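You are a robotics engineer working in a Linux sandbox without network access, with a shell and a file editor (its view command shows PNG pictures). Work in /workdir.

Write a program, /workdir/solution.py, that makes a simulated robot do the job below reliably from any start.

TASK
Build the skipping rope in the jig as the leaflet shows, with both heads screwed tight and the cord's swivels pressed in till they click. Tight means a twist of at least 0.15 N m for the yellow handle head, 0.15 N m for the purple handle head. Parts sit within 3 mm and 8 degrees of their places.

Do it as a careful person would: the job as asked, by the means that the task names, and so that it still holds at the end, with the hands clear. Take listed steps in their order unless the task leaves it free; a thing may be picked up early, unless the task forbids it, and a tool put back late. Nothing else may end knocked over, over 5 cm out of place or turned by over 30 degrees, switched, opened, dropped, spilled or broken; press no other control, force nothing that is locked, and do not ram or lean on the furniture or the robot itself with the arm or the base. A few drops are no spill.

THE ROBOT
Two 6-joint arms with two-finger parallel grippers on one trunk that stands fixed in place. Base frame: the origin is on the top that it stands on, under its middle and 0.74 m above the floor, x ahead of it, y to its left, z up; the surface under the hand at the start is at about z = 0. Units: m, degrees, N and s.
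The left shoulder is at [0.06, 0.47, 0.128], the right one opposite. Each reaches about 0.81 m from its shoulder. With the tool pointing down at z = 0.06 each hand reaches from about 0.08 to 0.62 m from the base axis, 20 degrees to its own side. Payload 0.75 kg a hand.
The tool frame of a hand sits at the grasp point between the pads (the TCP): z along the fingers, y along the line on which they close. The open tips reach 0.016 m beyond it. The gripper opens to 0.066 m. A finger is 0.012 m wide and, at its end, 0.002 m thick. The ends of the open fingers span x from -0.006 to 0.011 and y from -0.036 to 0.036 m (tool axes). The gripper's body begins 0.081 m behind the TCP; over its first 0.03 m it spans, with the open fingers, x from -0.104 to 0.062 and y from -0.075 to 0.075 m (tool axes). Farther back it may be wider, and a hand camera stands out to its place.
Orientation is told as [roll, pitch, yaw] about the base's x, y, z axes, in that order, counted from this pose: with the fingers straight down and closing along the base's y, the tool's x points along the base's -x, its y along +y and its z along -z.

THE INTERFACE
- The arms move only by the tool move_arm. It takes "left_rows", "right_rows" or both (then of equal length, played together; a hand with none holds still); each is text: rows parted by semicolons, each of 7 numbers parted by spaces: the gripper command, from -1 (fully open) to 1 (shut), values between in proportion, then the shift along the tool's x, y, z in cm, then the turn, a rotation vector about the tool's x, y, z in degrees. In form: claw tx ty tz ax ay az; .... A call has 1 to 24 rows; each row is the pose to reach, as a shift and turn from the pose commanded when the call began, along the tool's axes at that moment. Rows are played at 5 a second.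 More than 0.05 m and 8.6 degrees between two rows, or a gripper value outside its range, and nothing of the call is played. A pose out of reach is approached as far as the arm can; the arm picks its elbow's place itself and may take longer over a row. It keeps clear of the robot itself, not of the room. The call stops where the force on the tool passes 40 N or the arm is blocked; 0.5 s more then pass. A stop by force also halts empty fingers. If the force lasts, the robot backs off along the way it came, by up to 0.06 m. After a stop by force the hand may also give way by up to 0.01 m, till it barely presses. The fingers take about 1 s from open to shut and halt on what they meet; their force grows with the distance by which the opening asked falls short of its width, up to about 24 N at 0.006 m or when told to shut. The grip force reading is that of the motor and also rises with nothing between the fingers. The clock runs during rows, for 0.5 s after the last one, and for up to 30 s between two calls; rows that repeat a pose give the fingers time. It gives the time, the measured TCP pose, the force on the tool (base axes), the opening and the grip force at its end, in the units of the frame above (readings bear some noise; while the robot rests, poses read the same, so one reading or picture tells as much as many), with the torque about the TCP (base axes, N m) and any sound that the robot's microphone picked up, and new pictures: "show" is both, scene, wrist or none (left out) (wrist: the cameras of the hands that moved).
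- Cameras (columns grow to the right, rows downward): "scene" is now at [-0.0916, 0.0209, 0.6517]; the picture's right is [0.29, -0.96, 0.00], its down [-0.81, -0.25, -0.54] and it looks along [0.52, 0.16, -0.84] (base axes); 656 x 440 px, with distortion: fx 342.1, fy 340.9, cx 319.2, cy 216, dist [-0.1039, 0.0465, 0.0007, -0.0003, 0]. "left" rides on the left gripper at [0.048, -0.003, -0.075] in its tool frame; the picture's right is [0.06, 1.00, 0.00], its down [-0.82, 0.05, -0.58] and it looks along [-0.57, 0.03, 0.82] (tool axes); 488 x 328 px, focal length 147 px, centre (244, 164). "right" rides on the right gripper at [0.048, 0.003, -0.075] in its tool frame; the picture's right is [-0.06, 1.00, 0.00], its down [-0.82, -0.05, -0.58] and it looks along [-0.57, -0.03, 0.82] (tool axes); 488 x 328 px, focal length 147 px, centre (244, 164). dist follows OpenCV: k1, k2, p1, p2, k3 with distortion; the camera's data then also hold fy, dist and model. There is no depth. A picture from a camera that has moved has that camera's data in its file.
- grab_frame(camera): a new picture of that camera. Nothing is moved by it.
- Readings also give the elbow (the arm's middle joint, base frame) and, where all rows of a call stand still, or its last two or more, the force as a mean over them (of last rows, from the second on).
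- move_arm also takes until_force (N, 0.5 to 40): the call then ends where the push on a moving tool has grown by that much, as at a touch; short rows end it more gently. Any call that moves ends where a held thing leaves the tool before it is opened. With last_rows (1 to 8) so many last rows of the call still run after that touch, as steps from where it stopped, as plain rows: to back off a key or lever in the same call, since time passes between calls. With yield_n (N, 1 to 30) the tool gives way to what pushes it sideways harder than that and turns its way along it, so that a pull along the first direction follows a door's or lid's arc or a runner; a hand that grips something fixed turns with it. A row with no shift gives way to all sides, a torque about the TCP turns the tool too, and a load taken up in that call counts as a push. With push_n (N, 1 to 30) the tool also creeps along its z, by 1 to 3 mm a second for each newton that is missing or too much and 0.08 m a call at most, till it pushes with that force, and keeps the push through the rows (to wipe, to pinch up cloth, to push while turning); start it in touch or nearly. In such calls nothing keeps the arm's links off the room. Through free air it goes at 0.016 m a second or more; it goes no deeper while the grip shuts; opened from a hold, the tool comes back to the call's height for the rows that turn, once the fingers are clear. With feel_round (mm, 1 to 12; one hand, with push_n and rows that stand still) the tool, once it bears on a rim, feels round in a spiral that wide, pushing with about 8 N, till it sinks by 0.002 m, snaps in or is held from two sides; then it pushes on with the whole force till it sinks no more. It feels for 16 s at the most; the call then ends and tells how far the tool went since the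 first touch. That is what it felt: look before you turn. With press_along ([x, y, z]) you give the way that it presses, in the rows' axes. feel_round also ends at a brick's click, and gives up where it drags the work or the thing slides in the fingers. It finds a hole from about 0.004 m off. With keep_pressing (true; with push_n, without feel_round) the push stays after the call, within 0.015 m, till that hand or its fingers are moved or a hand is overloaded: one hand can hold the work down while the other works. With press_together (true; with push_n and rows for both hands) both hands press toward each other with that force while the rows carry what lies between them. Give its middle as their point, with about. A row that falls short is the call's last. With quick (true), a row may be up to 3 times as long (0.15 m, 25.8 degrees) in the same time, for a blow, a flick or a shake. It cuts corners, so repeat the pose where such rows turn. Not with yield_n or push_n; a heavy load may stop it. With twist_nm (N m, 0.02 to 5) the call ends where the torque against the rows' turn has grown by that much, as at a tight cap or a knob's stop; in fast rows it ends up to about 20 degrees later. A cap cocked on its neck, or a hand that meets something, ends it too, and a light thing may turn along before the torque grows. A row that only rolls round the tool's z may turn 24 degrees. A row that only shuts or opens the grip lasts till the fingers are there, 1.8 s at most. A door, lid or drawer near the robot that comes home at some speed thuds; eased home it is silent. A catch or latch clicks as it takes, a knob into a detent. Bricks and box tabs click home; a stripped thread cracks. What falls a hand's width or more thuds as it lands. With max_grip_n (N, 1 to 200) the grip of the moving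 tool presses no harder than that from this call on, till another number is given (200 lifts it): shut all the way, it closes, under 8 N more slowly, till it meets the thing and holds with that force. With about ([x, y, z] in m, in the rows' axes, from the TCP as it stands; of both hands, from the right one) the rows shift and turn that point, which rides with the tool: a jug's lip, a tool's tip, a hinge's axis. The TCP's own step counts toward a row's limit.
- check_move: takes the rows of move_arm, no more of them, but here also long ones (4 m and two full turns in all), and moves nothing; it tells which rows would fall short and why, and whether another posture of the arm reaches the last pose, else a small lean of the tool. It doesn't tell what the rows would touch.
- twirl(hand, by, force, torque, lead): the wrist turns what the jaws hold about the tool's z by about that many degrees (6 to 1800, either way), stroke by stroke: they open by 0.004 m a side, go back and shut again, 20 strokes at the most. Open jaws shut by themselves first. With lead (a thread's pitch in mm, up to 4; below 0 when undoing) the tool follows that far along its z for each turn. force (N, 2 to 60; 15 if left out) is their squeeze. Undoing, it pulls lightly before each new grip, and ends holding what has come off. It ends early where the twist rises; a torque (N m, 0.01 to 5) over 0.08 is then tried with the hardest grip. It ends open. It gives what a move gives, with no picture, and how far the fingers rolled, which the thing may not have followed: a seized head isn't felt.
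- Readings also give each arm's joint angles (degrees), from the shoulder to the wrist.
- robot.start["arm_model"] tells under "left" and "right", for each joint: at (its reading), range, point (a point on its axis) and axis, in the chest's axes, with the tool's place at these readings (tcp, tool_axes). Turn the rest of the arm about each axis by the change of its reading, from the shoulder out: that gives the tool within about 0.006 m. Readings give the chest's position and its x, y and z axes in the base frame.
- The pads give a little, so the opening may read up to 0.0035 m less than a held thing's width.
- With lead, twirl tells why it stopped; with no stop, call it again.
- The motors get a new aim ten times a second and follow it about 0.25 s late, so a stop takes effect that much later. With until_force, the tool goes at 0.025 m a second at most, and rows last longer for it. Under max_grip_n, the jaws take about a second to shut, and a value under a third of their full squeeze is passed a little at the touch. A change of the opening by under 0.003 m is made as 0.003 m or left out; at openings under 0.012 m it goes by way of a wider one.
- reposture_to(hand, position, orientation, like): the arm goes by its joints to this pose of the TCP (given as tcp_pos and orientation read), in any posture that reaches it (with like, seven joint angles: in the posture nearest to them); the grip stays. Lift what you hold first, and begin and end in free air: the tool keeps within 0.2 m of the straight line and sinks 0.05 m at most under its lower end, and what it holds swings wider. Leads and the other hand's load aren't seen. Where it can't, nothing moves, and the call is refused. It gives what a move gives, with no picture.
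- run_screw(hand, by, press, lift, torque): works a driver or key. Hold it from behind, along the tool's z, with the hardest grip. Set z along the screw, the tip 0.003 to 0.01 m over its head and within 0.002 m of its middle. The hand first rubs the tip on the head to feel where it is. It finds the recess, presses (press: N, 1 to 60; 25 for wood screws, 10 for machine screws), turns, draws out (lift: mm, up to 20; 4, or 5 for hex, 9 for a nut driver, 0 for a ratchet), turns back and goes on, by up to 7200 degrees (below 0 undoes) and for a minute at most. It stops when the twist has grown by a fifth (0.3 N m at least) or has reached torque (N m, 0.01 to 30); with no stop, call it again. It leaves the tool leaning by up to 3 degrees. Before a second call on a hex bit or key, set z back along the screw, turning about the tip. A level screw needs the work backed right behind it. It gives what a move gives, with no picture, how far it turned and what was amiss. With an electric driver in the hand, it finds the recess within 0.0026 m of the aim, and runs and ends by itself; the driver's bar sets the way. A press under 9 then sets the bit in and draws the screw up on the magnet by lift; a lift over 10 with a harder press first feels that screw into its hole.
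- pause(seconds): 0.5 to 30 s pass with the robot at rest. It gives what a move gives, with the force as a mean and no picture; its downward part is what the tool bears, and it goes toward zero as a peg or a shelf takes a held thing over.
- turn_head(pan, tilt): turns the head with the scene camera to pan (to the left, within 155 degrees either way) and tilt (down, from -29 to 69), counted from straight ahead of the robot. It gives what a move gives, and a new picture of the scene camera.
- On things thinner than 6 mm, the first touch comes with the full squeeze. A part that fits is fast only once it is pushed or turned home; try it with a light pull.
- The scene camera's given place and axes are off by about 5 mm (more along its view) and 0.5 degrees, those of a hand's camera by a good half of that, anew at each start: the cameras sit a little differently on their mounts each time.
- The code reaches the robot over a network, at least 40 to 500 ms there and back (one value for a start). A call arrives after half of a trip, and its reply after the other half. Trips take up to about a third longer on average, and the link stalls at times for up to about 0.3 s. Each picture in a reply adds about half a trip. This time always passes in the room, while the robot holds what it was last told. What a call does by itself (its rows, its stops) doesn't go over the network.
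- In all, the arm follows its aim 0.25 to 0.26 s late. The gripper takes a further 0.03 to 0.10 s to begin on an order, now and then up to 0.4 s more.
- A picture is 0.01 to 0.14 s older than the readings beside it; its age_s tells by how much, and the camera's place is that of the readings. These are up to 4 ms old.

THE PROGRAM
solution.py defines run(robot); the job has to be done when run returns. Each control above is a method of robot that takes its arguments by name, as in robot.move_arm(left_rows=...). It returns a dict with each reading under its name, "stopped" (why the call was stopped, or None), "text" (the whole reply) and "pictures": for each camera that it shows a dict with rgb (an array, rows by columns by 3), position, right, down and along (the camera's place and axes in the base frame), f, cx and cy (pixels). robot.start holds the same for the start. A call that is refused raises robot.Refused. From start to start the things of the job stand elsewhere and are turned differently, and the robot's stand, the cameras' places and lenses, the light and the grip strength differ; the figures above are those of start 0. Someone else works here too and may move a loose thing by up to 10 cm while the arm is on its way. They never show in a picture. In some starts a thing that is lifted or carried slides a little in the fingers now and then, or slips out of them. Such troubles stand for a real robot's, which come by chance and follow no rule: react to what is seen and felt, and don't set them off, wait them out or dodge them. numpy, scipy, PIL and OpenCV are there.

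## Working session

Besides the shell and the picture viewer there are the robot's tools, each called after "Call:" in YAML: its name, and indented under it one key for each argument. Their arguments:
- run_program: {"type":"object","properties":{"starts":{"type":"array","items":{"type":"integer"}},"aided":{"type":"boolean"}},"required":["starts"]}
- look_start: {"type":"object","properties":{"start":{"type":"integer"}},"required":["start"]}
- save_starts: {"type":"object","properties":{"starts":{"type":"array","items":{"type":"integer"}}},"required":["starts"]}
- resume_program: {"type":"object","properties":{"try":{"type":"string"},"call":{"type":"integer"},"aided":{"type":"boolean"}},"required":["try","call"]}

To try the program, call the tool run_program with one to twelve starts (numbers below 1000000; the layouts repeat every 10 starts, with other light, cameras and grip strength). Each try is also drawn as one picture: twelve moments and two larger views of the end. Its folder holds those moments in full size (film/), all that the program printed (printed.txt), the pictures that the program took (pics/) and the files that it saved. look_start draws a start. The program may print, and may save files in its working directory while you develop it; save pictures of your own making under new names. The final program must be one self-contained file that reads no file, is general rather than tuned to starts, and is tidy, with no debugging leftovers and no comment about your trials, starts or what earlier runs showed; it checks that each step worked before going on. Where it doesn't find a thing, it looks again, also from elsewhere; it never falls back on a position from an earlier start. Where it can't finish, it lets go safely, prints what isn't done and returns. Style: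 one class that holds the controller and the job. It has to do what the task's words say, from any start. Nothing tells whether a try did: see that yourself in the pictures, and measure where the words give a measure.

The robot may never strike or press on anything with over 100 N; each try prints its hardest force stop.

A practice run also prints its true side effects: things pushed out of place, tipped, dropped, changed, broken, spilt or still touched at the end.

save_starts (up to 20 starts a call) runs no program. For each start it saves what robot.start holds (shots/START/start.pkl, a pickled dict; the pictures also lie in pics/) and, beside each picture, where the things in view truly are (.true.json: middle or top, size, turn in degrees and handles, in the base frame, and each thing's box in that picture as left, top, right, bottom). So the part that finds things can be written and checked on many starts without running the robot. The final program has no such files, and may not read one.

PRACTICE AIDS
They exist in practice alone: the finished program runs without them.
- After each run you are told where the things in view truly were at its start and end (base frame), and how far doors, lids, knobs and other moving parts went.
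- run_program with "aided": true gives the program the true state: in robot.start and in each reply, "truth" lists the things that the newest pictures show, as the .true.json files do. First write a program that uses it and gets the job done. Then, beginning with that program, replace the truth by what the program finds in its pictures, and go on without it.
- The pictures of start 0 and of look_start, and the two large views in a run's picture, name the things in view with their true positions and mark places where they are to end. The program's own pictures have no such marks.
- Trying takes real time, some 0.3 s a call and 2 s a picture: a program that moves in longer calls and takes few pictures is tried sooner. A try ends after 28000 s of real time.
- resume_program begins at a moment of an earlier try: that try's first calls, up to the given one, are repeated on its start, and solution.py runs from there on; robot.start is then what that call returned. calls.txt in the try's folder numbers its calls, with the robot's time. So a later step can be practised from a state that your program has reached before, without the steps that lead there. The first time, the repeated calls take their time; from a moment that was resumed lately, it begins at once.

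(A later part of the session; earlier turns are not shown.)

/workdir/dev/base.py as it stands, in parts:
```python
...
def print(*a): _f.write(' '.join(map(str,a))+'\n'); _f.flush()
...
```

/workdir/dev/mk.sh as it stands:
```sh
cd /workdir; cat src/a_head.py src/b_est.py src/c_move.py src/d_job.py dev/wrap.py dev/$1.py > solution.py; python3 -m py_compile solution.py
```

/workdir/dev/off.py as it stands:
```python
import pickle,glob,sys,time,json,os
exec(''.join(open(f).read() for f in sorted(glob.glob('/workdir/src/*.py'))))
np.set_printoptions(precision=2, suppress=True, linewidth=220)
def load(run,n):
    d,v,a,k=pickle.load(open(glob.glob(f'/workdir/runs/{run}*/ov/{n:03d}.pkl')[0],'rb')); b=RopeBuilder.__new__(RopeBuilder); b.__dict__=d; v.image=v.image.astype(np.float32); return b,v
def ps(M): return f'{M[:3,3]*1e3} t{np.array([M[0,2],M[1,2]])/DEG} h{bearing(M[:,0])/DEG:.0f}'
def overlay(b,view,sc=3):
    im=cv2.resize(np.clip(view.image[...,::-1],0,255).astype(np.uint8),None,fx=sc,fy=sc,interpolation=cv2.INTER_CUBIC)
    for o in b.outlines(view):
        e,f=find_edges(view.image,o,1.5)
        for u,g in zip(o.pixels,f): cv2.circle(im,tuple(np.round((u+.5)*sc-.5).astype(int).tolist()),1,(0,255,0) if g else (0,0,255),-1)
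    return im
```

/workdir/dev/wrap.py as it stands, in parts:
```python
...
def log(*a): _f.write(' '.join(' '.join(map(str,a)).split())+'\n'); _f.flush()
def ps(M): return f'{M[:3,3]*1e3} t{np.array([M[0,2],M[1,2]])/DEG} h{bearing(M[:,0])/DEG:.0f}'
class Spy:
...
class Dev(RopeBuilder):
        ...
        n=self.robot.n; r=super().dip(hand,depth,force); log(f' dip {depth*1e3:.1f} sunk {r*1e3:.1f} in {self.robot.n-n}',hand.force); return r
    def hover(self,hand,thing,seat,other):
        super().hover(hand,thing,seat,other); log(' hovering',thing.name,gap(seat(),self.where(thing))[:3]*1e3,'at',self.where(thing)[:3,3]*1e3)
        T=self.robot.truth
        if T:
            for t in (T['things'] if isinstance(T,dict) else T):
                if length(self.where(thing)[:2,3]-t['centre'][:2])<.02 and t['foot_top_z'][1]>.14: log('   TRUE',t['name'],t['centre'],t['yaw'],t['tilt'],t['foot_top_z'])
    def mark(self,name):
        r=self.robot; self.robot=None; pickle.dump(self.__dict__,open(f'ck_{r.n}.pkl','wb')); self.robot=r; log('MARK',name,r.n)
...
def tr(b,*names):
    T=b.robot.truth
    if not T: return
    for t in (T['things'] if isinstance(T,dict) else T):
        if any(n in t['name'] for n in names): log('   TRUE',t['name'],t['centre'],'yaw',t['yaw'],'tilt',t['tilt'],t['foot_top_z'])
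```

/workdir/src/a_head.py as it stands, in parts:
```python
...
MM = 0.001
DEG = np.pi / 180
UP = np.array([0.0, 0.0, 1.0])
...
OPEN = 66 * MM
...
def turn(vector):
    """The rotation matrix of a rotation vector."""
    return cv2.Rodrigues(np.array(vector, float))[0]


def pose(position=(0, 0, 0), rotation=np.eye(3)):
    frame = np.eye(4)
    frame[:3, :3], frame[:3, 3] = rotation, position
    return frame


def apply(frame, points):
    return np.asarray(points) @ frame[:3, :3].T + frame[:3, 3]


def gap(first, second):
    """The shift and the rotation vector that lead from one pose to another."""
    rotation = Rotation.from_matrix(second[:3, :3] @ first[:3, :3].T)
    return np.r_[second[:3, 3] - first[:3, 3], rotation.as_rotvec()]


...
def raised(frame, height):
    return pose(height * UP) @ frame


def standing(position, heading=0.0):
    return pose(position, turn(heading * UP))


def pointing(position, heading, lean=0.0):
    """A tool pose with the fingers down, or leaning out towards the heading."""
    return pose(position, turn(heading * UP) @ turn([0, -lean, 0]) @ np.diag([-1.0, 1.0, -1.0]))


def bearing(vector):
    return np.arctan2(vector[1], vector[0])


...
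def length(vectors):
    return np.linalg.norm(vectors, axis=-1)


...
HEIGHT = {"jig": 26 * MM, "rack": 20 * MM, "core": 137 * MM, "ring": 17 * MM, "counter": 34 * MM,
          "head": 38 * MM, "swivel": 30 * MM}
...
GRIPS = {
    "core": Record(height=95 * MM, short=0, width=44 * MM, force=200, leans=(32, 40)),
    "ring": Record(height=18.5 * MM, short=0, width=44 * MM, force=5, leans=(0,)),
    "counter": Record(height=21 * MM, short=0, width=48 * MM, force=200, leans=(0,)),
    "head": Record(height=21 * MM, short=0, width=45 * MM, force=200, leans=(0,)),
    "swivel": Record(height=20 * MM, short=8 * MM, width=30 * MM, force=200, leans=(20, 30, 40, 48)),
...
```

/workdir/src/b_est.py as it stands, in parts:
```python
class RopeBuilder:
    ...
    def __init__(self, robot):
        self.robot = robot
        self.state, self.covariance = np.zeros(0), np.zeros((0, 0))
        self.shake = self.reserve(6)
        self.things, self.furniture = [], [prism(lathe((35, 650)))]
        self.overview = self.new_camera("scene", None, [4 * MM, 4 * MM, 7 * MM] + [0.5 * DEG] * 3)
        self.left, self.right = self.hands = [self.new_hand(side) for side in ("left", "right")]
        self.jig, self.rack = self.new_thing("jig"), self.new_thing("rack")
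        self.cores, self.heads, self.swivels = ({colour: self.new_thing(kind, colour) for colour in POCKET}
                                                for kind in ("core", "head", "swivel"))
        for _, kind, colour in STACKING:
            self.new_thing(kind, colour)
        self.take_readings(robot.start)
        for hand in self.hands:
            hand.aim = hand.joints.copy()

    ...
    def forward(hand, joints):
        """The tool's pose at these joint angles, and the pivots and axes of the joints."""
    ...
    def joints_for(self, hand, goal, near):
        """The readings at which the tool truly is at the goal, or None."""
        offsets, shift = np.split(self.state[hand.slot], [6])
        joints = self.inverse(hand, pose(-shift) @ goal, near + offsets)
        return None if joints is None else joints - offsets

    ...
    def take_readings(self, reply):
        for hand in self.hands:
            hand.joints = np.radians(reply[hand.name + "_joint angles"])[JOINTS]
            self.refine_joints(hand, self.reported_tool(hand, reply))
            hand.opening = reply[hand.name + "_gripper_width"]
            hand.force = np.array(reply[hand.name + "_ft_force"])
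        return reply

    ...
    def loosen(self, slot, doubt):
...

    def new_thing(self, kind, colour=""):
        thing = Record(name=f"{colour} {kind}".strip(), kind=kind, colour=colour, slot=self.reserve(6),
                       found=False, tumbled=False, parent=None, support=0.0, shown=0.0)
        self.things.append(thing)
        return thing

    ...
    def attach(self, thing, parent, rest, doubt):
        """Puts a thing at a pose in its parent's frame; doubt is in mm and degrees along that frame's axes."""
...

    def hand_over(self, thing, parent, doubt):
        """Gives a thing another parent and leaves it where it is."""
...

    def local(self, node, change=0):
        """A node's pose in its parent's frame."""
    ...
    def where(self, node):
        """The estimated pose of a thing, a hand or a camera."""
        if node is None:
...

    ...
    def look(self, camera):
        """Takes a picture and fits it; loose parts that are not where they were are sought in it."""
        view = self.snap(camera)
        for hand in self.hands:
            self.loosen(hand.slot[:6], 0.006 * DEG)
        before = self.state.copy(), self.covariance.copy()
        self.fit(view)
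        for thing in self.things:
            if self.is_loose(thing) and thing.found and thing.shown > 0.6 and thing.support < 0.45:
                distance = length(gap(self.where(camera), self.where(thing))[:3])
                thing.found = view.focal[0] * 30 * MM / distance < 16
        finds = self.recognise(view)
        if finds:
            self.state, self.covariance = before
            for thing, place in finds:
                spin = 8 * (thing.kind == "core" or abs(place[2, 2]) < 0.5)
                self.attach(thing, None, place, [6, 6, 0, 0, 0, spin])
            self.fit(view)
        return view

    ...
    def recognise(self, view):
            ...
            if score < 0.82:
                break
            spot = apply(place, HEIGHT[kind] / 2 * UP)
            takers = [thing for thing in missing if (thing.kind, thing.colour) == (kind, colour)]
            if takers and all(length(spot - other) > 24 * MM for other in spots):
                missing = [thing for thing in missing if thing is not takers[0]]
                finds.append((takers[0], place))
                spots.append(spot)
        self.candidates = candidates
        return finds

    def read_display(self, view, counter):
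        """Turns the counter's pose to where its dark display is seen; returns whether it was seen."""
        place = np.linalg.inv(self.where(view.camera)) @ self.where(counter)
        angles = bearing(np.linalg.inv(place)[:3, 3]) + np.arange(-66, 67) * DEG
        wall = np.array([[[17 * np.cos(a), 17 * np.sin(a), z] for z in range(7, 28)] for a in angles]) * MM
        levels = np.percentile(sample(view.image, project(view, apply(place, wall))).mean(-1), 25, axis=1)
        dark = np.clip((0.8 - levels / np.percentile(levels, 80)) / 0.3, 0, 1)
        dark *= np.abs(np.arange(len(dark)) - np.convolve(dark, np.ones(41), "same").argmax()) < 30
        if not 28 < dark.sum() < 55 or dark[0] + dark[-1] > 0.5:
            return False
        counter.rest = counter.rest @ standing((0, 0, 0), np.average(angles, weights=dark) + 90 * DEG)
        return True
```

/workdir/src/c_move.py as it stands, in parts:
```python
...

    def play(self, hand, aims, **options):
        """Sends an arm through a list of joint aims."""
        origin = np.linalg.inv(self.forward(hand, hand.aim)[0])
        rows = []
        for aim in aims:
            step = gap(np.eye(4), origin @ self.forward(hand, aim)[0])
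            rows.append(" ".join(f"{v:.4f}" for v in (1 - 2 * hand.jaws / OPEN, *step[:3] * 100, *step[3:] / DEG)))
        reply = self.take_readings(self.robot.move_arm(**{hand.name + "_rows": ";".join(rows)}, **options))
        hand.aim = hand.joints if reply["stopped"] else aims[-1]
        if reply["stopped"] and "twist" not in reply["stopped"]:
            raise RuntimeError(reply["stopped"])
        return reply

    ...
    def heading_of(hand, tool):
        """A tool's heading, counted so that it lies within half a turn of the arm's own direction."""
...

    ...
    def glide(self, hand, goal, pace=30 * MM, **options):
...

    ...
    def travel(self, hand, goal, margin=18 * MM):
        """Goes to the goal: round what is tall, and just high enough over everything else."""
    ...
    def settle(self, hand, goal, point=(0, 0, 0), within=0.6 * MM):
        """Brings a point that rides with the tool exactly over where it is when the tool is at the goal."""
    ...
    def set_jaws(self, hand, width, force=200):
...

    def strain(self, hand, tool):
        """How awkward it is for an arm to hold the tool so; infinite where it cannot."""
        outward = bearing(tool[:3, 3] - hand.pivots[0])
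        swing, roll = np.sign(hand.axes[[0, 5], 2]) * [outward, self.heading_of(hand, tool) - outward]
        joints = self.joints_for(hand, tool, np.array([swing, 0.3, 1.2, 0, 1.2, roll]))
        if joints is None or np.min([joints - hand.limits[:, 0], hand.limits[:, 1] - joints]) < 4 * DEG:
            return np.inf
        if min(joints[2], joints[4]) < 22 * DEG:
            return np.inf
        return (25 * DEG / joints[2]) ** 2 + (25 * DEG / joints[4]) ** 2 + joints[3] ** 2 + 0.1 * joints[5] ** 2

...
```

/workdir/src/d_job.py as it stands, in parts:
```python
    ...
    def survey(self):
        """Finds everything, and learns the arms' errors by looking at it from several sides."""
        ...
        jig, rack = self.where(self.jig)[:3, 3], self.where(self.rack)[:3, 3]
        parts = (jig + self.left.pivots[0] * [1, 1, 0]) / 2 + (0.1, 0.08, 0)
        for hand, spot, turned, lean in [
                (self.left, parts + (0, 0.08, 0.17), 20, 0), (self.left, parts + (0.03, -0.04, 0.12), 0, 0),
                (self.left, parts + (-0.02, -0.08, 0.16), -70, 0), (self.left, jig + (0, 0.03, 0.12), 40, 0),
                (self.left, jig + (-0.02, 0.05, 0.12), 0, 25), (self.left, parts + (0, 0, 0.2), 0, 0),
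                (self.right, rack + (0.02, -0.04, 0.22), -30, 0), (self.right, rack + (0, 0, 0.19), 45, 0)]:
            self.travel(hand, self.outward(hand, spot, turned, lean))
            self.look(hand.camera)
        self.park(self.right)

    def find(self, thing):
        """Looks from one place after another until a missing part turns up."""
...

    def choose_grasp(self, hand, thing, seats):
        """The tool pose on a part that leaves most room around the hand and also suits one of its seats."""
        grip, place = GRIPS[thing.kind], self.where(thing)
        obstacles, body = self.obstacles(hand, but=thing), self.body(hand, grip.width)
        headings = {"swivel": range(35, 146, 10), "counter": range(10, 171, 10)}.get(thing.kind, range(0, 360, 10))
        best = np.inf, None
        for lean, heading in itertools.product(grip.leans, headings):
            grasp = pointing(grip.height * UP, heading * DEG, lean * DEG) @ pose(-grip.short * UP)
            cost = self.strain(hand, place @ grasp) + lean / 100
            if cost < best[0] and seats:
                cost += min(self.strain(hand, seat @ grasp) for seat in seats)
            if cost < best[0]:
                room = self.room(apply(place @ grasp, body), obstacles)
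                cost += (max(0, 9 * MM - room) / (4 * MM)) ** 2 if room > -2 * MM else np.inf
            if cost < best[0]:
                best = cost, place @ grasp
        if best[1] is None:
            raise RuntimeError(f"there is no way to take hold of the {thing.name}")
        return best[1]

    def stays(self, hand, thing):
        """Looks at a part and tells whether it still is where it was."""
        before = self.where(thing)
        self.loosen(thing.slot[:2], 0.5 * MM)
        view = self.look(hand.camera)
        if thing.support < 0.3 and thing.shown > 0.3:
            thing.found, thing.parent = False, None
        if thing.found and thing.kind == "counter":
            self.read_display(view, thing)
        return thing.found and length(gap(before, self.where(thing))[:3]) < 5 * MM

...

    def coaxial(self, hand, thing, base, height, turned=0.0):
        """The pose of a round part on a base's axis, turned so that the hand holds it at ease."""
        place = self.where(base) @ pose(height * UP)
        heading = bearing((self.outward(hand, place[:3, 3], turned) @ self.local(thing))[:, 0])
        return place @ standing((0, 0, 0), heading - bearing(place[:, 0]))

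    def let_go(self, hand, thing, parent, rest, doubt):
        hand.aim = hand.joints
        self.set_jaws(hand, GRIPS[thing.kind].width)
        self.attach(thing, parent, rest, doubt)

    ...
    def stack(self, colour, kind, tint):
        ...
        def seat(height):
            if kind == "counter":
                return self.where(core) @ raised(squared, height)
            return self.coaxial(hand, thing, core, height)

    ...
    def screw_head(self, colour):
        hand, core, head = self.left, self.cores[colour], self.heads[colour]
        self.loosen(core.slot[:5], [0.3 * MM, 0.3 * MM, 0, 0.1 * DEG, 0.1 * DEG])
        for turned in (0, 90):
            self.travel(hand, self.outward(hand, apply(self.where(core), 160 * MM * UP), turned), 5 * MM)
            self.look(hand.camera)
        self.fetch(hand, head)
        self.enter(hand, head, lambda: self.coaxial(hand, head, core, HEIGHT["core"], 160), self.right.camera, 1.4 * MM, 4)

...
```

```bash
cd /workdir && python3 - <<'EOF'
import re
def sub(f,a,b,cnt=1):
    s=open(f).read(); assert a in s,(f,a); open(f,'w').write(s.replace(a,b,cnt))
A,B,C,D=['src/'+n for n in ('a_head.py','b_est.py','c_move.py','d_job.py')]
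sub(A,'''"ring": Record(height=18.5 * MM, short=0,''','''"ring": Record(height=8.5 * MM, short=10 * MM,''')
sub(A,'''"counter": Record(height=21 * MM, short=0,''','''"counter": Record(height=17 * MM, short=4 * MM,''')
sub(A,'''"head": Record(height=21 * MM, short=0,''','''"head": Record(height=19 * MM, short=2 * MM,''')
sub(B,"        self.candidates = candidates\n","")
sub(C,'''        hand.aim = hand.joints if reply["stopped"] else aims[-1]
        if reply["stopped"] and "twist" not in reply["stopped"]:
            raise RuntimeError(reply["stopped"])
''','''        stop = reply["stopped"] or ("out of reach" if "out of reach" in reply["text"] else None)
        hand.aim = hand.joints if stop else aims[-1]
        if stop and "twist" not in stop:
            raise RuntimeError(f"the {hand.name} hand stopped: {stop}")
''')
sub(B,'''            hand.force = np.array(reply[hand.name + "_ft_force"])
''','''            hand.force, hand.moment = np.array(reply[hand.name + "_ft_force"]), np.array(reply[hand.name + "_moment"])
        self.clicks += "click" in reply.get("text", "")
''')
sub(B,'''        self.robot = robot
''','''        self.robot, self.clicks = robot, 0
''')
s=open(D).read()
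i=s.index("    def choose_grasp"); j=s.index("    def hover")
s=s[:i]+'''    def choose_grasp(self, hand, thing, leans, seats=()):
        """The tool pose on a part that leaves most room around the hand and also suits one of its seats, or None."""
        grip, place = GRIPS[thing.kind], self.where(thing)
        obstacles, body = self.obstacles(hand, but=thing), self.body(hand, grip.width)
        facing = {"swivel": range(35, 146, 10), "counter": range(55, 126, 10)} if seats else {}
        options = []
        for lean, heading in itertools.product(leans, facing.get(thing.kind, range(0, 360, 10))):
            tool = place @ pointing(grip.height * UP, heading * DEG, lean * DEG)
            short = max(grip.short, (apply(tool, body)[:, 2].min() - 2 * MM) / min(tool[2, 2], -0.5))
            if tool[2, 2] > -0.5 or short > 13 * MM:
                continue
            tool = tool @ pose(-short * UP)
            cost = self.strain(hand, tool) + abs(lean) / 100 + 50 * tool[2, 1] ** 2
            if cost < np.inf and seats:
                cost += min(self.strain(hand, seat @ np.linalg.inv(place) @ tool) for seat in seats)
            room = self.room(apply(tool, body), obstacles)
            if cost < np.inf and room > -2 * MM:
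                options.append((cost + (max(0, 9 * MM - room) / (4 * MM)) ** 2, tool))
        options.sort(key=lambda option: option[0])
        return next((tool for _, tool in options if self.clears_robot(hand, tool)), None)

    def stays(self, hand, thing):
        """Looks at a part and tells whether it still is where it was."""
        before = self.where(thing)
        self.loosen(thing.slot[:2], 0.5 * MM)
        view = self.look(hand.camera)
        if thing.support < 0.3 and thing.shown > 0.3:
            thing.found, thing.parent = False, None
        if thing.found and thing.kind == "counter":
            self.read_display(view, thing)
        return thing.found and length(gap(before, self.where(thing))[:3]) < 5 * MM

    def take(self, hand, thing, leans, seats=()):
        """Makes one attempt to take a part and lift it."""
        grip, grasp = GRIPS[thing.kind], self.choose_grasp(hand, thing, leans, seats)
        if grasp is None:
            thing.found, thing.parent = False, None
            return
        self.travel(hand, grasp @ pose(-55 * MM * UP))
        if not self.stays(hand, thing) or (seats and not thing.faced):
            return
        grasp = self.choose_grasp(hand, thing, leans, seats)
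        if grasp is None:
            return
        if length(gap(self.where(hand), grasp)[3:]) > 5 * DEG:
            self.glide(hand, grasp @ pose(-55 * MM * UP))
        self.glide(hand, grasp, 15 * MM)
        self.settle(hand, grasp, within=MM)
        self.set_jaws(hand, 0, grip.force)
        if hand.opening < grip.width / 4:
            self.set_jaws(hand, grip.width)
            thing.found, thing.parent = False, None
        else:
            self.hand_over(thing, hand, [1, 1.5, 1, 1, 2, 0])
        self.glide(hand, raised(self.where(hand), 30 * MM), 10 * MM)

    def fetch(self, hand, thing, seats=()):
        """Gets a part into the hand; one that lies, or stands awkwardly, is first stood on a free spot."""
        grip = GRIPS[thing.kind]
        for _ in range(8):
            if thing.parent is hand:
                return
            self.set_jaws(hand, grip.width)
            self.find(thing)
            if self.choose_grasp(hand, thing, grip.leans, seats if thing.faced else ()) is None:
                self.take(hand, thing, (0, -12, -24, 50))
                if thing.parent is hand:
                    self.put_down(hand, thing)
            elif thing.faced:
                self.take(hand, thing, grip.leans, seats)
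            else:
                self.face_display(hand, thing)
        raise RuntimeError(f"the {thing.name} could not be picked up")

    def put_down(self, hand, thing):
        """Stands a held part on the freest spot of the table."""
        body, obstacles = self.body(hand, GRIPS[thing.kind].width), self.obstacles(hand)
        spots = [hand.pivots[0] * [1, 1, 0] + turn(swing * DEG * UP) @ (reach * MM, 0, 0)
                 for reach in range(220, 440, 30) for swing in range(-50, 20, 10)]
        tools = [self.at_ease(hand, thing, pose(spot)) @ np.linalg.inv(self.local(thing)) for spot in spots]
        tools = [raised(tool, MM - apply(tool, body)[:, 2].min()) for tool in tools]
        tool = min(tools, key=lambda tool: self.strain(hand, tool) - min(self.room(apply(tool, body), obstacles), 0.04) / 0.01)
        self.travel(hand, raised(tool, 25 * MM))
        self.glide(hand, tool, 8 * MM)
        place = self.where(thing)
        self.let_go(hand, thing, None, standing(place[:3, 3] * [1, 1, 0], bearing(place[:, 0])), [3, 3, 0, 0, 0, 0])
        self.glide(hand, tool @ pose(-55 * MM * UP))

    def face_display(self, hand, counter):
        """Looks at the counter from one side after another till its display is seen."""
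        for turned in (0, 70, -70, 140, -140):
            lookout = self.outward(hand, apply(self.where(counter), 75 * MM * UP), turned) @ pose((45 * MM, 0, 0))
            room = self.room(apply(lookout, self.body(hand, hand.opening)), self.obstacles(hand))
            if room > 5 * MM and self.clears_robot(hand, lookout):
                self.travel(hand, lookout)
                if not self.stays(hand, counter) or counter.faced:
                    return

'''+s[j:]
i=s.index("    def coaxial"); j=s.index("    def let_go")
s=s[:i]+'''    def at_ease(self, hand, thing, place, turned=0.0):
        """A place for a held round part, turned about its axis so that the hand heads outward."""
        heading = bearing(self.outward(hand, place[:3, 3], turned)[:, 1]) - bearing(self.local(thing)[1])
        return place @ standing((0, 0, 0), heading - bearing(place[:, 0]))

'''+s[j:]
s=s.replace("self.coaxial(hand, thing, core, height)","self.at_ease(hand, thing, self.where(core) @ pose(height * UP))")
s=s.replace('''self.coaxial(hand, head, core, HEIGHT["core"], 160)''','''self.at_ease(hand, head, self.where(core) @ pose(HEIGHT["core"] * UP), 160)''')
s=s.replace('''            self.look(hand.camera)
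            self.look(other)
''','''            view = self.look(hand.camera)
            if thing.kind == "counter":
                self.read_display(view, thing)
            self.look(other)
''')
open(D,'w').write(s)
sub(C,'''    def play(self, hand, aims, **options):
        """Sends an arm through a list of joint aims."""
        origin = np.linalg.inv(self.forward(hand, hand.aim)[0])
        rows = []
        for aim in aims:
            step = gap(np.eye(4), origin @ self.forward(hand, aim)[0])
            rows.append(" ".join(f"{v:.4f}" for v in (1 - 2 * hand.jaws / OPEN, *step[:3] * 100, *step[3:] / DEG)))
        reply = self.take_readings(self.robot.move_arm(**{hand.name + "_rows": ";".join(rows)}, **options))
''','''    def rows(self, hand, aims):
        """The rows that lead an arm through a list of joint aims."""
        origin = np.linalg.inv(self.forward(hand, hand.aim)[0])
        rows = []
        for aim in aims:
            step = gap(np.eye(4), origin @ self.forward(hand, aim)[0])
            rows.append(" ".join(f"{v:.4f}" for v in (1 - 2 * hand.jaws / OPEN, *step[:3] * 100, *step[3:] / DEG)))
        return {hand.name + "_rows": ";".join(rows)}

    def clears_robot(self, hand, tool):
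        """Whether the arm stays off the robot's own body with the tool there, and a little nearer its shoulder."""
        inward = (hand.pivots[0] - tool[:3, 3]) * [1, 1, 0]
        joints = self.posture(hand, pose(2 * MM * inward / length(inward)) @ tool)
        return joints is not None and "would meet" not in self.robot.check_move(**self.rows(hand, [joints]))["text"]

    def play(self, hand, aims, **options):
        """Sends an arm through a list of joint aims."""
        reply = self.take_readings(self.robot.move_arm(**self.rows(hand, aims), **options))
''')
sub(C,'''    def strain(self, hand, tool):
        """How awkward it is for an arm to hold the tool so; infinite where it cannot."""
        outward = bearing(tool[:3, 3] - hand.pivots[0])
        swing, roll = np.sign(hand.axes[[0, 5], 2]) * [outward, self.heading_of(hand, tool) - outward]
        joints = self.joints_for(hand, tool, np.array([swing, 0.3, 1.2, 0, 1.2, roll]))
''','''    def posture(self, hand, tool):
        """The joint readings for a tool pose with the elbow up, or None."""
        outward = bearing(tool[:3, 3] - hand.pivots[0])
        swing, roll = np.sign(hand.axes[[0, 5], 2]) * [outward, self.heading_of(hand, tool) - outward]
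        return self.joints_for(hand, tool, np.array([swing, 0.3, 1.2, 0, 1.2, roll]))

    def strain(self, hand, tool):
        """How awkward it is for an arm to hold the tool so; infinite where it cannot."""
        joints = self.posture(hand, tool)
''')
sub(B,"found=False, tumbled=False,",'found=False, tumbled=False, faced=True,')
sub(B,'''                self.attach(thing, None, place, [6, 6, 0, 0, 0, spin])
''','''                self.attach(thing, None, place, [6, 6, 0, 0, 0, spin])
                thing.faced = thing.kind != "counter"
''')
sub(B,'''        if not 28 < dark.sum() < 55 or dark[0] + dark[-1] > 0.5:
            return False
        counter.rest = counter.rest @ standing((0, 0, 0), np.average(angles, weights=dark) + 90 * DEG)
        return True
''','''        counter.faced = 28 < dark.sum() < 55 and dark[0] + dark[-1] < 0.5
        if counter.faced:
            counter.rest = counter.rest @ standing((0, 0, 0), np.average(angles, weights=dark) + 90 * DEG)
''')
sub(B,"is seen; returns whether it was seen.","is seen, and notes whether it was.")
sub('dev/wrap.py',"    def mark(",'''    def read_display(self,view,c):
        super().read_display(view,c); log(' display',c.faced,ps(self.where(c))); tr(self,'counter')
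    def clears_robot(self,hand,tool):
        r=super().clears_robot(hand,tool)
        if not r: log(' veto',ps(tool))
        return r
    def mark(''')
EOF
sh dev/mk.sh x5; python3 - <<'EOF'
exec(open('/workdir/dev/off.py').read())
b,v=load('013',471)
print(np.degrees(b.left.limits).T); print(b.left.axes); print(b.left.pivots)
EOF
```

```text
[[-175. -104.    2. -175. -105. -175.]
 [ 175.   70.  178.  175.  126.  175.]]
[[ 0.    0.   -1.  ]
 [ 0.59  0.81  0.  ]
 [ 0.59  0.81  0.  ]
 [-0.78  0.57 -0.26]
 [ 0.59  0.81  0.  ]
 [ 0.01 -0.01  1.  ]]
[[0.06 0.47 0.08]
 [0.06 0.47 0.13]
 [0.06 0.47 0.43]
 [0.21 0.36 0.49]
 [0.29 0.3  0.51]
 [0.29 0.3  0.41]]
```

Call:
run_program:
  starts: [21,22,25,26]
  aided: true

```text
start 21: the program crashed; ended at 243 s after 158 calls; force stops 1, the hardest at 42 N; side effects: nr core yellow is still touched; picture: runs/015_start21/film.png
truly, at the start (base frame, m): yellow handle core middle [0.194, -0.056, 0.072], turned -129.0 degrees; purple handle core middle [0.231, -0.009, 0.072], turned -129.0 degrees; purple foam ring middle [0.219, 0.41, 0.009], turned -97.0 degrees; yellow foam ring middle [0.252, 0.494, 0.009], turned -121.0 degrees; purple foam ring middle [0.388, 0.205, 0.009], turned -127.0 degrees; yellow foam ring middle [0.287, 0.3, 0.009], turned -88.0 degrees; yellow foam ring middle [0.459, 0.387, 0.009], turned -57.0 degrees; purple foam ring middle [0.181, 0.328, 0.009], turned -78.0 degrees; yellow foam ring middle [0.346, 0.566, 0.009], turned -81.0 degrees; purple foam ring middle [0.29, 0.248, 0.009], turned -69.0 degrees; yellow foam ring middle [0.37, 0.407, 0.009], turned -128.0 degrees; purple foam ring middle [0.357, 0.345, 0.009], turned -99.0 degrees; skip counter middle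 [0.458, 0.307, 0.017], turned -121.0 degrees; yellow handle head middle [0.501, 0.249, 0.019], turned -73.0 degrees; yellow swivel middle [0.156, -0.103, 0.026], turned -129.0 degrees; purple handle head middle [0.431, 0.516, 0.019], turned -93.0 degrees
truly, at the end (base frame, m): yellow handle core middle [0.34, 0.185, 0.077], turned 0.0 degrees; purple handle core middle [0.338, 0.092, 0.076], turned 180.0 degrees; purple foam ring middle [0.219, 0.41, 0.009], turned -97.0 degrees; yellow foam ring middle [0.252, 0.494, 0.009], turned -121.0 degrees; purple foam ring middle [0.388, 0.205, 0.009], turned -127.0 degrees; yellow foam ring middle [0.287, 0.3, 0.009], turned -88.0 degrees; yellow foam ring middle [0.459, 0.387, 0.009], turned -57.0 degrees; purple foam ring middle [0.181, 0.328, 0.009], turned -78.0 degrees; yellow foam ring middle [0.346, 0.566, 0.009], turned -81.0 degrees; purple foam ring middle [0.29, 0.248, 0.009], turned -69.0 degrees; yellow foam ring middle [0.37, 0.407, 0.009], turned -128.0 degrees; purple foam ring middle [0.357, 0.345, 0.009], turned -99.0 degrees; skip counter middle [0.458, 0.307, 0.017], turned -121.0 degrees; yellow handle head middle [0.501, 0.249, 0.019], turned -73.0 degrees; yellow swivel middle [0.156, -0.101, 0.026], turned -128.0 degrees; purple handle head middle [0.431, 0.516, 0.019], turned -93.0 degrees
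Traceback (most recent call last):
  File "solution.py", line 1259, in run
    log('STEP',s); t=b.stack(*s); log('stacked',ps(b.local(t)),round(t.support,2),round(t.shown,2))
                     ~~~~~~~^^^^
  File "solution.py", line 1158, in stack
    self.fetch(hand, thing, [seat(HEIGHT["core"])] if kind == "counter" else [])
    ~~~~~~~~~~^^^^^^^^^^^^^^^^^^^^^^^^^^^^^^^^^^^^^^^^^^^^^^^^^^^^^^^^^^^^^^^^^^
  File "solution.py", line 1064, in fetch
    self.take(hand, thing, grip.leans, seats)
    ~~~~~~~~~^^^^^^^^^^^^^^^^^^^^^^^^^^^^^^^^
  File "solution.py", line 1042, in take
    self.settle(hand, grasp, within=MM)
    ~~~~~~~~~~~^^^^^^^^^^^^^^^^^^^^^^^^
  File "solution.py", line 1221, in settle
    n=self.robot.n; r=super().settle(hand,goal,point,*a,**k)
                      ~~~~~~~~~~~~~~^^^^^^^^^^^^^^^^^^^^^^^^
  File "solution.py", line 882, in settle
    self.nudge(hand, change)
    ~~~~~~~~~~^^^^^^^^^^^^^^
  File "solution.py", line 862, in nudge
    self.play(hand, [before + lead + share * change * np.abs(way) for share in (0.2, 0.6, 1)])
    ~~~~~~~~~^^^^^^^^^^^^^^^^^^^^^^^^^^^^^^^^^^^^^^^^^^^^^^^^^^^^^^^^^^^^^^^^^^^^^^^^^^^^^^^^^
  File "solution.py", line 768, in play
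    raise RuntimeError(f"the {hand.name} hand stopped: {stop}")
RuntimeError: the left hand stopped: stopped in row 3 (left hand): the force on the tool passed its limit at 42 N (the readings are from after the stop); the commanded pose is now the measured one

start 22: the program crashed; ended at 983 s after 616 calls; force stops 0; side effects: none; picture: runs/015_start22/film.png
truly, at the start (base frame, m): yellow handle core middle [0.182, -0.1, 0.072], turned -114.0 degrees; purple handle core middle [0.207, -0.045, 0.072], turned -114.0 degrees; purple foam ring middle [0.2, 0.507, 0.009], turned -68.0 degrees; yellow foam ring middle [0.259, 0.549, 0.009], turned -108.0 degrees; purple foam ring middle [0.196, 0.234, 0.009], turned -69.0 degrees; yellow foam ring middle [0.457, 0.242, 0.009], turned -104.0 degrees; yellow foam ring middle [0.269, 0.299, 0.009], turned -94.0 degrees; purple foam ring middle [0.214, 0.341, 0.009], turned -66.0 degrees; yellow foam ring middle [0.446, 0.571, 0.009], turned -67.0 degrees; purple foam ring middle [0.412, 0.308, 0.009], turned -101.0 degrees; yellow foam ring middle [0.369, 0.362, 0.009], turned -58.0 degrees; purple foam ring middle [0.36, 0.307, 0.009], turned -94.0 degrees; skip counter middle [0.424, 0.361, 0.017], turned -91.0 degrees; yellow handle head middle [0.379, 0.239, 0.019], turned -66.0 degrees; yellow swivel middle [0.158, -0.155, 0.026], turned -114.0 degrees; purple handle head middle [0.437, 0.493, 0.019], turned -99.0 degrees
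truly, at the end (base frame, m): yellow handle core middle [0.338, 0.188, 0.076], turned 180.0 degrees; purple handle core middle [0.338, 0.092, 0.076], turned 180.0 degrees; purple foam ring middle [0.2, 0.507, 0.009], turned -68.0 degrees; yellow foam ring middle [0.338, 0.188, 0.092], turned -173.0 degrees; purple foam ring middle [0.338, 0.091, 0.058], turned -62.0 degrees; yellow foam ring middle [0.338, 0.092, 0.041], turned -20.0 degrees; yellow foam ring middle [0.338, 0.187, 0.058], turned -99.0 degrees; purple foam ring middle [0.338, 0.092, 0.092], turned -83.0 degrees; yellow foam ring middle [0.446, 0.571, 0.009], turned -67.0 degrees; purple foam ring middle [0.338, 0.188, 0.075], turned -81.0 degrees; yellow foam ring middle [0.338, 0.092, 0.075], turned -90.0 degrees; purple foam ring middle [0.338, 0.188, 0.041], turned -161.0 degrees; skip counter middle [0.349, 0.361, 0.017], turned -19.0 degrees; yellow handle head middle [0.379, 0.239, 0.019], turned -66.0 degrees; yellow swivel middle [0.157, -0.153, 0.026], turned -114.0 degrees; purple handle head middle [0.437, 0.493, 0.019], turned -99.0 degrees
Traceback (most recent call last):
  File "solution.py", line 1259, in run
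    log('STEP',s); t=b.stack(*s); log('stacked',ps(b.local(t)),round(t.support,2),round(t.shown,2))
                     ~~~~~~~^^^^
  File "solution.py", line 1158, in stack
    self.fetch(hand, thing, [seat(HEIGHT["core"])] if kind == "counter" else [])
    ~~~~~~~~~~^^^^^^^^^^^^^^^^^^^^^^^^^^^^^^^^^^^^^^^^^^^^^^^^^^^^^^^^^^^^^^^^^^
  File "solution.py", line 1067, in fetch
    raise RuntimeError(f"the {thing.name} could not be picked up")
RuntimeError: the white counter could not be picked up

start 25: the program crashed; ended at 626 s after 562 calls; force stops 0; side effects: none; picture: runs/015_start25/film.png
truly, at the start (base frame, m): yellow handle core middle [0.273, -0.12, 0.072], turned -66.0 degrees; purple handle core middle [0.248, -0.066, 0.072], turned -66.0 degrees; purple foam ring middle [0.248, 0.513, 0.009], turned -100.0 degrees; yellow foam ring middle [0.467, 0.515, 0.009], turned -97.0 degrees; purple foam ring middle [0.209, 0.217, 0.009], turned -92.0 degrees; yellow foam ring middle [0.265, 0.31, 0.009], turned -123.0 degrees; yellow foam ring middle [0.373, 0.369, 0.009], turned -116.0 degrees; purple foam ring middle [0.252, 0.4, 0.009], turned -64.0 degrees; yellow foam ring middle [0.335, 0.57, 0.009], turned -87.0 degrees; purple foam ring middle [0.295, 0.254, 0.009], turned -95.0 degrees; yellow foam ring middle [0.34, 0.498, 0.009], turned -106.0 degrees; purple foam ring middle [0.185, 0.429, 0.009], turned -108.0 degrees; skip counter middle [0.455, 0.39, 0.017], turned -93.0 degrees; yellow handle head middle [0.415, 0.222, 0.019], turned -78.0 degrees; yellow swivel middle [0.297, -0.175, 0.026], turned -66.0 degrees; purple handle head middle [0.44, 0.45, 0.019], turned -128.0 degrees
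truly, at the end (base frame, m): yellow handle core middle [0.338, 0.188, 0.076], turned 90.0 degrees; purple handle core middle [0.338, 0.092, 0.076], turned -90.0 degrees; yellow foam ring middle [0.337, 0.188, 0.092], turned 49.0 degrees; purple foam ring middle [0.338, 0.092, 0.058], turned -89.0 degrees; yellow foam ring middle [0.338, 0.092, 0.041], turned -134.0 degrees; yellow foam ring middle [0.338, 0.188, 0.058], turned -142.0 degrees; purple foam ring middle [0.338, 0.188, 0.075], turned -88.0 degrees; yellow foam ring middle [0.335, 0.57, 0.009], turned -87.0 degrees; purple foam ring middle [0.338, 0.188, 0.041], turned 99.0 degrees; yellow foam ring middle [0.338, 0.092, 0.075], turned -162.0 degrees; purple foam ring middle [0.185, 0.429, 0.009], turned -108.0 degrees; skip counter middle [0.455, 0.39, 0.017], turned -93.0 degrees; yellow handle head middle [0.415, 0.222, 0.019], turned -78.0 degrees; yellow swivel middle [0.297, -0.174, 0.026], turned -66.0 degrees; purple handle head middle [0.44, 0.45, 0.019], turned -128.0 degrees; purple swivel middle [0.319, -0.224, 0.026], turned -65.0 degrees
Traceback (most recent call last):
  File "solution.py", line 1259, in run
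    log('STEP',s); t=b.stack(*s); log('stacked',ps(b.local(t)),round(t.support,2),round(t.shown,2))
                     ~~~~~~~^^^^
  File "solution.py", line 1158, in stack
    self.fetch(hand, thing, [seat(HEIGHT["core"])] if kind == "counter" else [])
    ~~~~~~~~~~^^^^^^^^^^^^^^^^^^^^^^^^^^^^^^^^^^^^^^^^^^^^^^^^^^^^^^^^^^^^^^^^^^
  File "solution.py", line 1064, in fetch
    self.take(hand, thing, grip.leans, seats)
    ~~~~~~~~~^^^^^^^^^^^^^^^^^^^^^^^^^^^^^^^^
  File "solution.py", line 1033, in take
    self.travel(hand, grasp @ pose(-55 * MM * UP))
    ~~~~~~~~~~~^^^^^^^^^^^^^^^^^^^^^^^^^^^^^^^^^^^
  File "solution.py", line 855, in travel
    self.route(hand, leg)
    ~~~~~~~~~~^^^^^^^^^^^
  File "solution.py", line 809, in route
    reply = self.follow(hand, np.transpose(joints), **options)
  File "solution.py", line 778, in follow
    reply = self.play(hand, aims, **options)
  File "solution.py", line 768, in play
    raise RuntimeError(f"the {hand.name} hand stopped: {stop}")
RuntimeError: the left hand stopped: out of reach

start 26: the program crashed; ended at 314 s after 178 calls; force stops 1, the hardest at 58 N; side effects: none; picture: runs/015_start26/film.png
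truly, at the start (base frame, m): yellow handle core middle [0.316, -0.128, 0.072], turned -100.0 degrees; purple handle core middle [0.326, -0.069, 0.072], turned -100.0 degrees; purple foam ring middle [0.178, 0.423, 0.009], turned -66.0 degrees; yellow foam ring middle [0.439, 0.536, 0.009], turned -88.0 degrees; purple foam ring middle [0.389, 0.197, 0.009], turned -86.0 degrees; yellow foam ring middle [0.383, 0.367, 0.009], turned -101.0 degrees; yellow foam ring middle [0.436, 0.398, 0.009], turned -115.0 degrees; purple foam ring middle [0.274, 0.322, 0.009], turned -79.0 degrees; yellow foam ring middle [0.271, 0.478, 0.009], turned -59.0 degrees; purple foam ring middle [0.285, 0.241, 0.009], turned -87.0 degrees; yellow foam ring middle [0.38, 0.477, 0.009], turned -99.0 degrees; purple foam ring middle [0.319, 0.409, 0.009], turned -94.0 degrees; skip counter middle [0.446, 0.311, 0.017], turned -88.0 degrees; yellow handle head middle [0.539, 0.199, 0.019], turned -101.0 degrees; yellow swivel middle [0.306, -0.187, 0.026], turned -100.0 degrees; purple handle head middle [0.455, 0.463, 0.019], turned -106.0 degrees
truly, at the end (base frame, m): yellow handle core middle [0.338, 0.188, 0.076], turned -180.0 degrees; purple handle core middle [0.338, 0.092, 0.076], turned -90.0 degrees; purple foam ring middle [0.178, 0.423, 0.009], turned -66.0 degrees; yellow foam ring middle [0.439, 0.536, 0.009], turned -88.0 degrees; purple foam ring middle [0.389, 0.197, 0.009], turned -86.0 degrees; yellow foam ring middle [0.383, 0.367, 0.009], turned -101.0 degrees; yellow foam ring middle [0.436, 0.398, 0.009], turned -115.0 degrees; purple foam ring middle [0.274, 0.322, 0.009], turned -79.0 degrees; yellow foam ring middle [0.271, 0.478, 0.009], turned -59.0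 degrees; purple foam ring middle [0.285, 0.241, 0.009], turned -87.0 degrees; yellow foam ring middle [0.38, 0.477, 0.009], turned -99.0 degrees; purple foam ring middle [0.319, 0.409, 0.009], turned -94.0 degrees; skip counter middle [0.446, 0.311, 0.017], turned -88.0 degrees; yellow handle head middle [0.539, 0.199, 0.019], turned -101.0 degrees; yellow swivel middle [0.306, -0.187, 0.026], turned -100.0 degrees; purple handle head middle [0.455, 0.463, 0.019], turned -106.0 degrees
Traceback (most recent call last):
  File "solution.py", line 1259, in run
    log('STEP',s); t=b.stack(*s); log('stacked',ps(b.local(t)),round(t.support,2),round(t.shown,2))
                     ~~~~~~~^^^^
  File "solution.py", line 1158, in stack
    self.fetch(hand, thing, [seat(HEIGHT["core"])] if kind == "counter" else [])
    ~~~~~~~~~~^^^^^^^^^^^^^^^^^^^^^^^^^^^^^^^^^^^^^^^^^^^^^^^^^^^^^^^^^^^^^^^^^^
  File "solution.py", line 1064, in fetch
    self.take(hand, thing, grip.leans, seats)
    ~~~~~~~~~^^^^^^^^^^^^^^^^^^^^^^^^^^^^^^^^
  File "solution.py", line 1041, in take
    self.glide(hand, grasp, 15 * MM)
    ~~~~~~~~~~^^^^^^^^^^^^^^^^^^^^^^
  File "solution.py", line 813, in glide
    return self.route(hand, self.line(hand, self.where(hand), goal), pace, **options)
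           ~~~~~~~~~~^^^^^^^^^^^^^^^^^^^^^^^^^^^^^^^^^^^^^^^^^^^^^^^^^^^^^^^^^^^^^^^^
  File "solution.py", line 809, in route
    reply = self.follow(hand, np.transpose(joints), **options)
  File "solution.py", line 778, in follow
    reply = self.play(hand, aims, **options)
  File "solution.py", line 768, in play
    raise RuntimeError(f"the {hand.name} hand stopped: {stop}")
RuntimeError: the left hand stopped: stopped in row 6 (left hand): the force on the tool passed its limit at 58 N (the readings are from after the stop); the commanded pose is now the measured one
```

View /workdir/runs/015_start21/film.png

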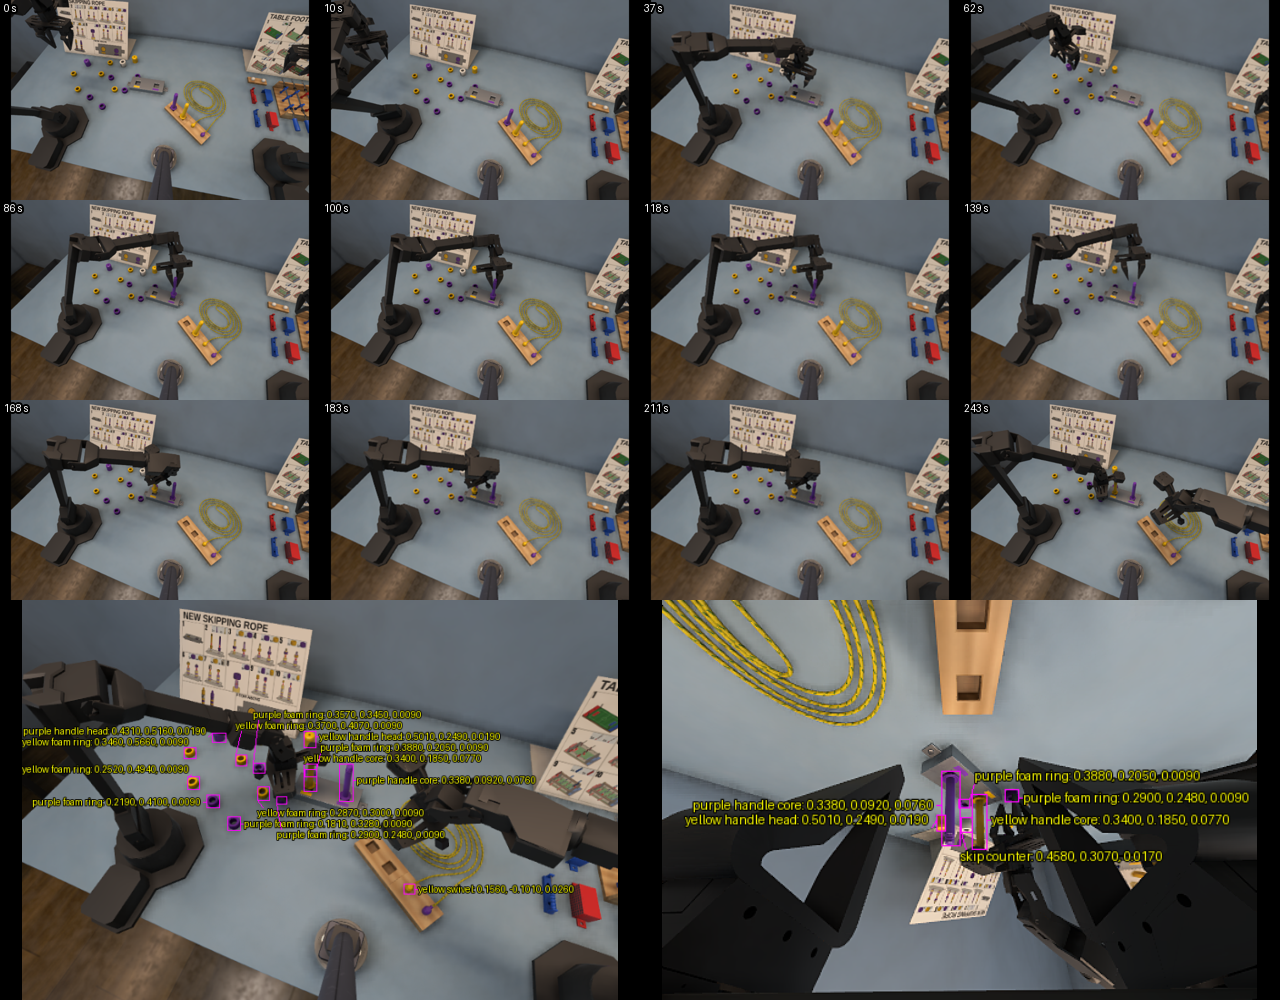

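```bash
cd /workdir; for s in 21 26; do tail -5 runs/015_start$s/out.txt | cut -c1-250; tail -4 runs/015_start$s/rc.txt | cut -c1-150; done; tail -12 runs/015_start22/out.txt | cut -c1-200; tail -6 runs/015_start25/out.txt | cut -c1-450
```

```text
look 148 right phea:0.5
MARK cores 148
STEP ('yellow', 'ring', 'purple')
look 155 left
> 158 242.5 move_arm left {} [0.2954, 0.2295, 0.037] F[1.1, 0.1, 2.6] M[-0.14, -0.11, 0.0] w0.0445 g0.0 ['stops so far: 1, the hardest at 42 N', 'stopped in row 3 (left hand): the force on the tool passed its limit at 42 N (the readings are from afte
153 236.6 move_arm left {} [0.287, 0.241, 0.0877] F[-1.8, 0.2, -1.0] M[-0.08, -0.03, 0.06] w0.0445 g0.1 
154 237.8 move_arm left {} [0.2856, 0.2397, 0.0761] F[0.0, -0.3, 1.8] M[0.08, 0.05, -0.02] w0.0445 g0.1 
157 240.8 move_arm left {} [0.2951, 0.2304, 0.0364] F[-0.9, -0.5, 20.8] M[-1.05, -0.89, -0.11] w0.0445 g0.0 
158 242.5 move_arm left {} [0.2954, 0.2295, 0.037] F[1.1, 0.1, 2.6] M[-0.14, -0.11, 0.0] w0.0445 g0.0 ['stops so far: 1, the hardest at 42 N', 'stoppe
look 168 right wcou:0.4 prin:0.3
MARK cores 168
STEP ('yellow', 'ring', 'purple')
look 176 left jig:0.4 ycor:0.4 pcor:0.3
> 178 313.3 move_arm left {} [0.3981, 0.19, 0.0744] F[-0.8, 1.5, -0.2] M[-0.03, 0.0, 0.02] w0.0437 g0.2 ['stops so far: 1, the hardest at 58 N', 'stopped in row 6 (left hand): the force on the tool passed its limit at 58 N (the readings are from afte
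173 303.6 move_arm left {} [0.3785, 0.2038, 0.1817] F[-0.9, 1.4, -1.1] M[-0.01, 0.02, -0.03] w0.0437 g0.0 
174 308.4 move_arm left {} [0.3929, 0.1968, 0.0904] F[0.5, -0.8, 2.0] M[0.06, 0.03, 0.03] w0.0437 g0.0 
175 309.9 move_arm left {} [0.3934, 0.1985, 0.0751] F[0.9, -1.0, 1.4] M[0.06, 0.04, 0.01] w0.0437 g0.1 
178 313.3 move_arm left {} [0.3981, 0.19, 0.0744] F[-0.8, 1.5, -0.2] M[-0.03, 0.0, 0.02] w0.0437 g0.2 ['stops so far: 1, the hardest at 58 N', 'stoppe
look 603 left
display False [351.1 364.5 0. ] t[0. 0.] h-19
TRUE skip counter [0.349, 0.361, 0.017] yaw -19.0 tilt 0 [0.0, 0.034]
look 608 left
display False [351.6 364.2 0. ] t[0. 0.] h-19
TRUE skip counter [0.349, 0.361, 0.017] yaw -19.0 tilt 0 [0.0, 0.034]
look 611 left
display True [351.2 364.4 0. ] t[0. 0.] h-20
TRUE skip counter [0.349, 0.361, 0.017] yaw -19.0 tilt 0 [0.0, 0.034]
look 616 left
display False [351. 364.4 0. ] t[0. 0.] h-20
TRUE skip counter [0.349, 0.361, 0.017] yaw -19.0 tilt 0 [0.0, 0.034]
veto [182. 433.2 18.5] t[0. 0.] h30
veto [182. 433.2 18.5] t[0. 0.] h-60
veto [182. 433.2 18.5] t[0. 0.] h20
veto [182. 433.2 18.5] t[0. 0.] h-50
veto [182. 433.2 18.5] t[0. 0.] h10
> 562 625.6 move_arm left {} [0.1874, 0.4219, 0.076] F[1.8, -0.4, 0.6] M[-0.02, 0.01, 0.02] w0.0445 g0.0 ["left hand out of reach, approached as far as the arm can: row 21 (row 21: the arm would meet the robot's body; short by 0.006 m and 4.0 degrees)"]
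```

```bash
cd /workdir && cat > dev/x6.py <<'EOF'
def run(robot):
    b=Dev(Spy(robot)); h=b.left
    b.survey()
    b.travel(h,pointing((0.3,0.15,0.22),-53*DEG))
    b.travel(b.right,pointing((0.25,-0.02,0.3),70*DEG,55*DEG))
    for hd in (70,-20,-110,-65):
        b.glide(h,pointing((0.3,0.15,0.22),hd*DEG))
        b.look(b.right.camera); b.look(b.overview)
EOF
sh dev/mk.sh x6
```

```text
(no output)
```

Call:
run_program:
  starts: [20]
  aided: true

```text
start 20: the program ran to its end; ended at 90 s after 41 calls; force stops 0; side effects: none; picture: runs/016_start20/film.png
truly, at the start (base frame, m): yellow handle core middle [0.171, -0.078, 0.072], turned -57.0 degrees; purple handle core middle [0.138, -0.027, 0.072], turned -57.0 degrees; purple foam ring middle [0.187, 0.432, 0.009], turned -127.0 degrees; yellow foam ring middle [0.25, 0.513, 0.009], turned -87.0 degrees; purple foam ring middle [0.321, 0.307, 0.009], turned -94.0 degrees; yellow foam ring middle [0.387, 0.358, 0.009], turned -58.0 degrees; yellow foam ring middle [0.245, 0.424, 0.009], turned -69.0 degrees; purple foam ring middle [0.26, 0.293, 0.009], turned -85.0 degrees; yellow foam ring middle [0.323, 0.525, 0.009], turned -107.0 degrees; purple foam ring middle [0.5, 0.174, 0.009], turned -66.0 degrees; yellow foam ring middle [0.376, 0.503, 0.009], turned -112.0 degrees; purple foam ring middle [0.373, 0.421, 0.009], turned -108.0 degrees; skip counter middle [0.462, 0.349, 0.017], turned -67.0 degrees; yellow handle head middle [0.459, 0.294, 0.019], turned -94.0 degrees; yellow swivel middle [0.204, -0.128, 0.026], turned -57.0 degrees; purple handle head middle [0.455, 0.469, 0.019], turned -88.0 degrees
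truly, at the end (base frame, m): yellow handle core middle [0.171, -0.078, 0.072], turned -57.0 degrees; purple handle core middle [0.138, -0.027, 0.072], turned -57.0 degrees; purple foam ring middle [0.187, 0.432, 0.009], turned -127.0 degrees; yellow foam ring middle [0.25, 0.513, 0.009], turned -87.0 degrees; purple foam ring middle [0.321, 0.307, 0.009], turned -94.0 degrees; yellow foam ring middle [0.387, 0.358, 0.009], turned -58.0 degrees; yellow foam ring middle [0.245, 0.424, 0.009], turned -69.0 degrees; purple foam ring middle [0.26, 0.293, 0.009], turned -85.0 degrees; yellow foam ring middle [0.323, 0.525, 0.009], turned -107.0 degrees; purple foam ring middle [0.5, 0.174, 0.009], turned -66.0 degrees; yellow foam ring middle [0.376, 0.503, 0.009], turned -112.0 degrees; purple foam ring middle [0.373, 0.421, 0.009], turned -108.0 degrees; skip counter middle [0.462, 0.349, 0.017], turned -67.0 degrees; yellow handle head middle [0.459, 0.294, 0.019], turned -94.0 degrees; yellow swivel middle [0.204, -0.128, 0.026], turned -57.0 degrees; purple handle head middle [0.455, 0.469, 0.019], turned -88.0 degrees
```

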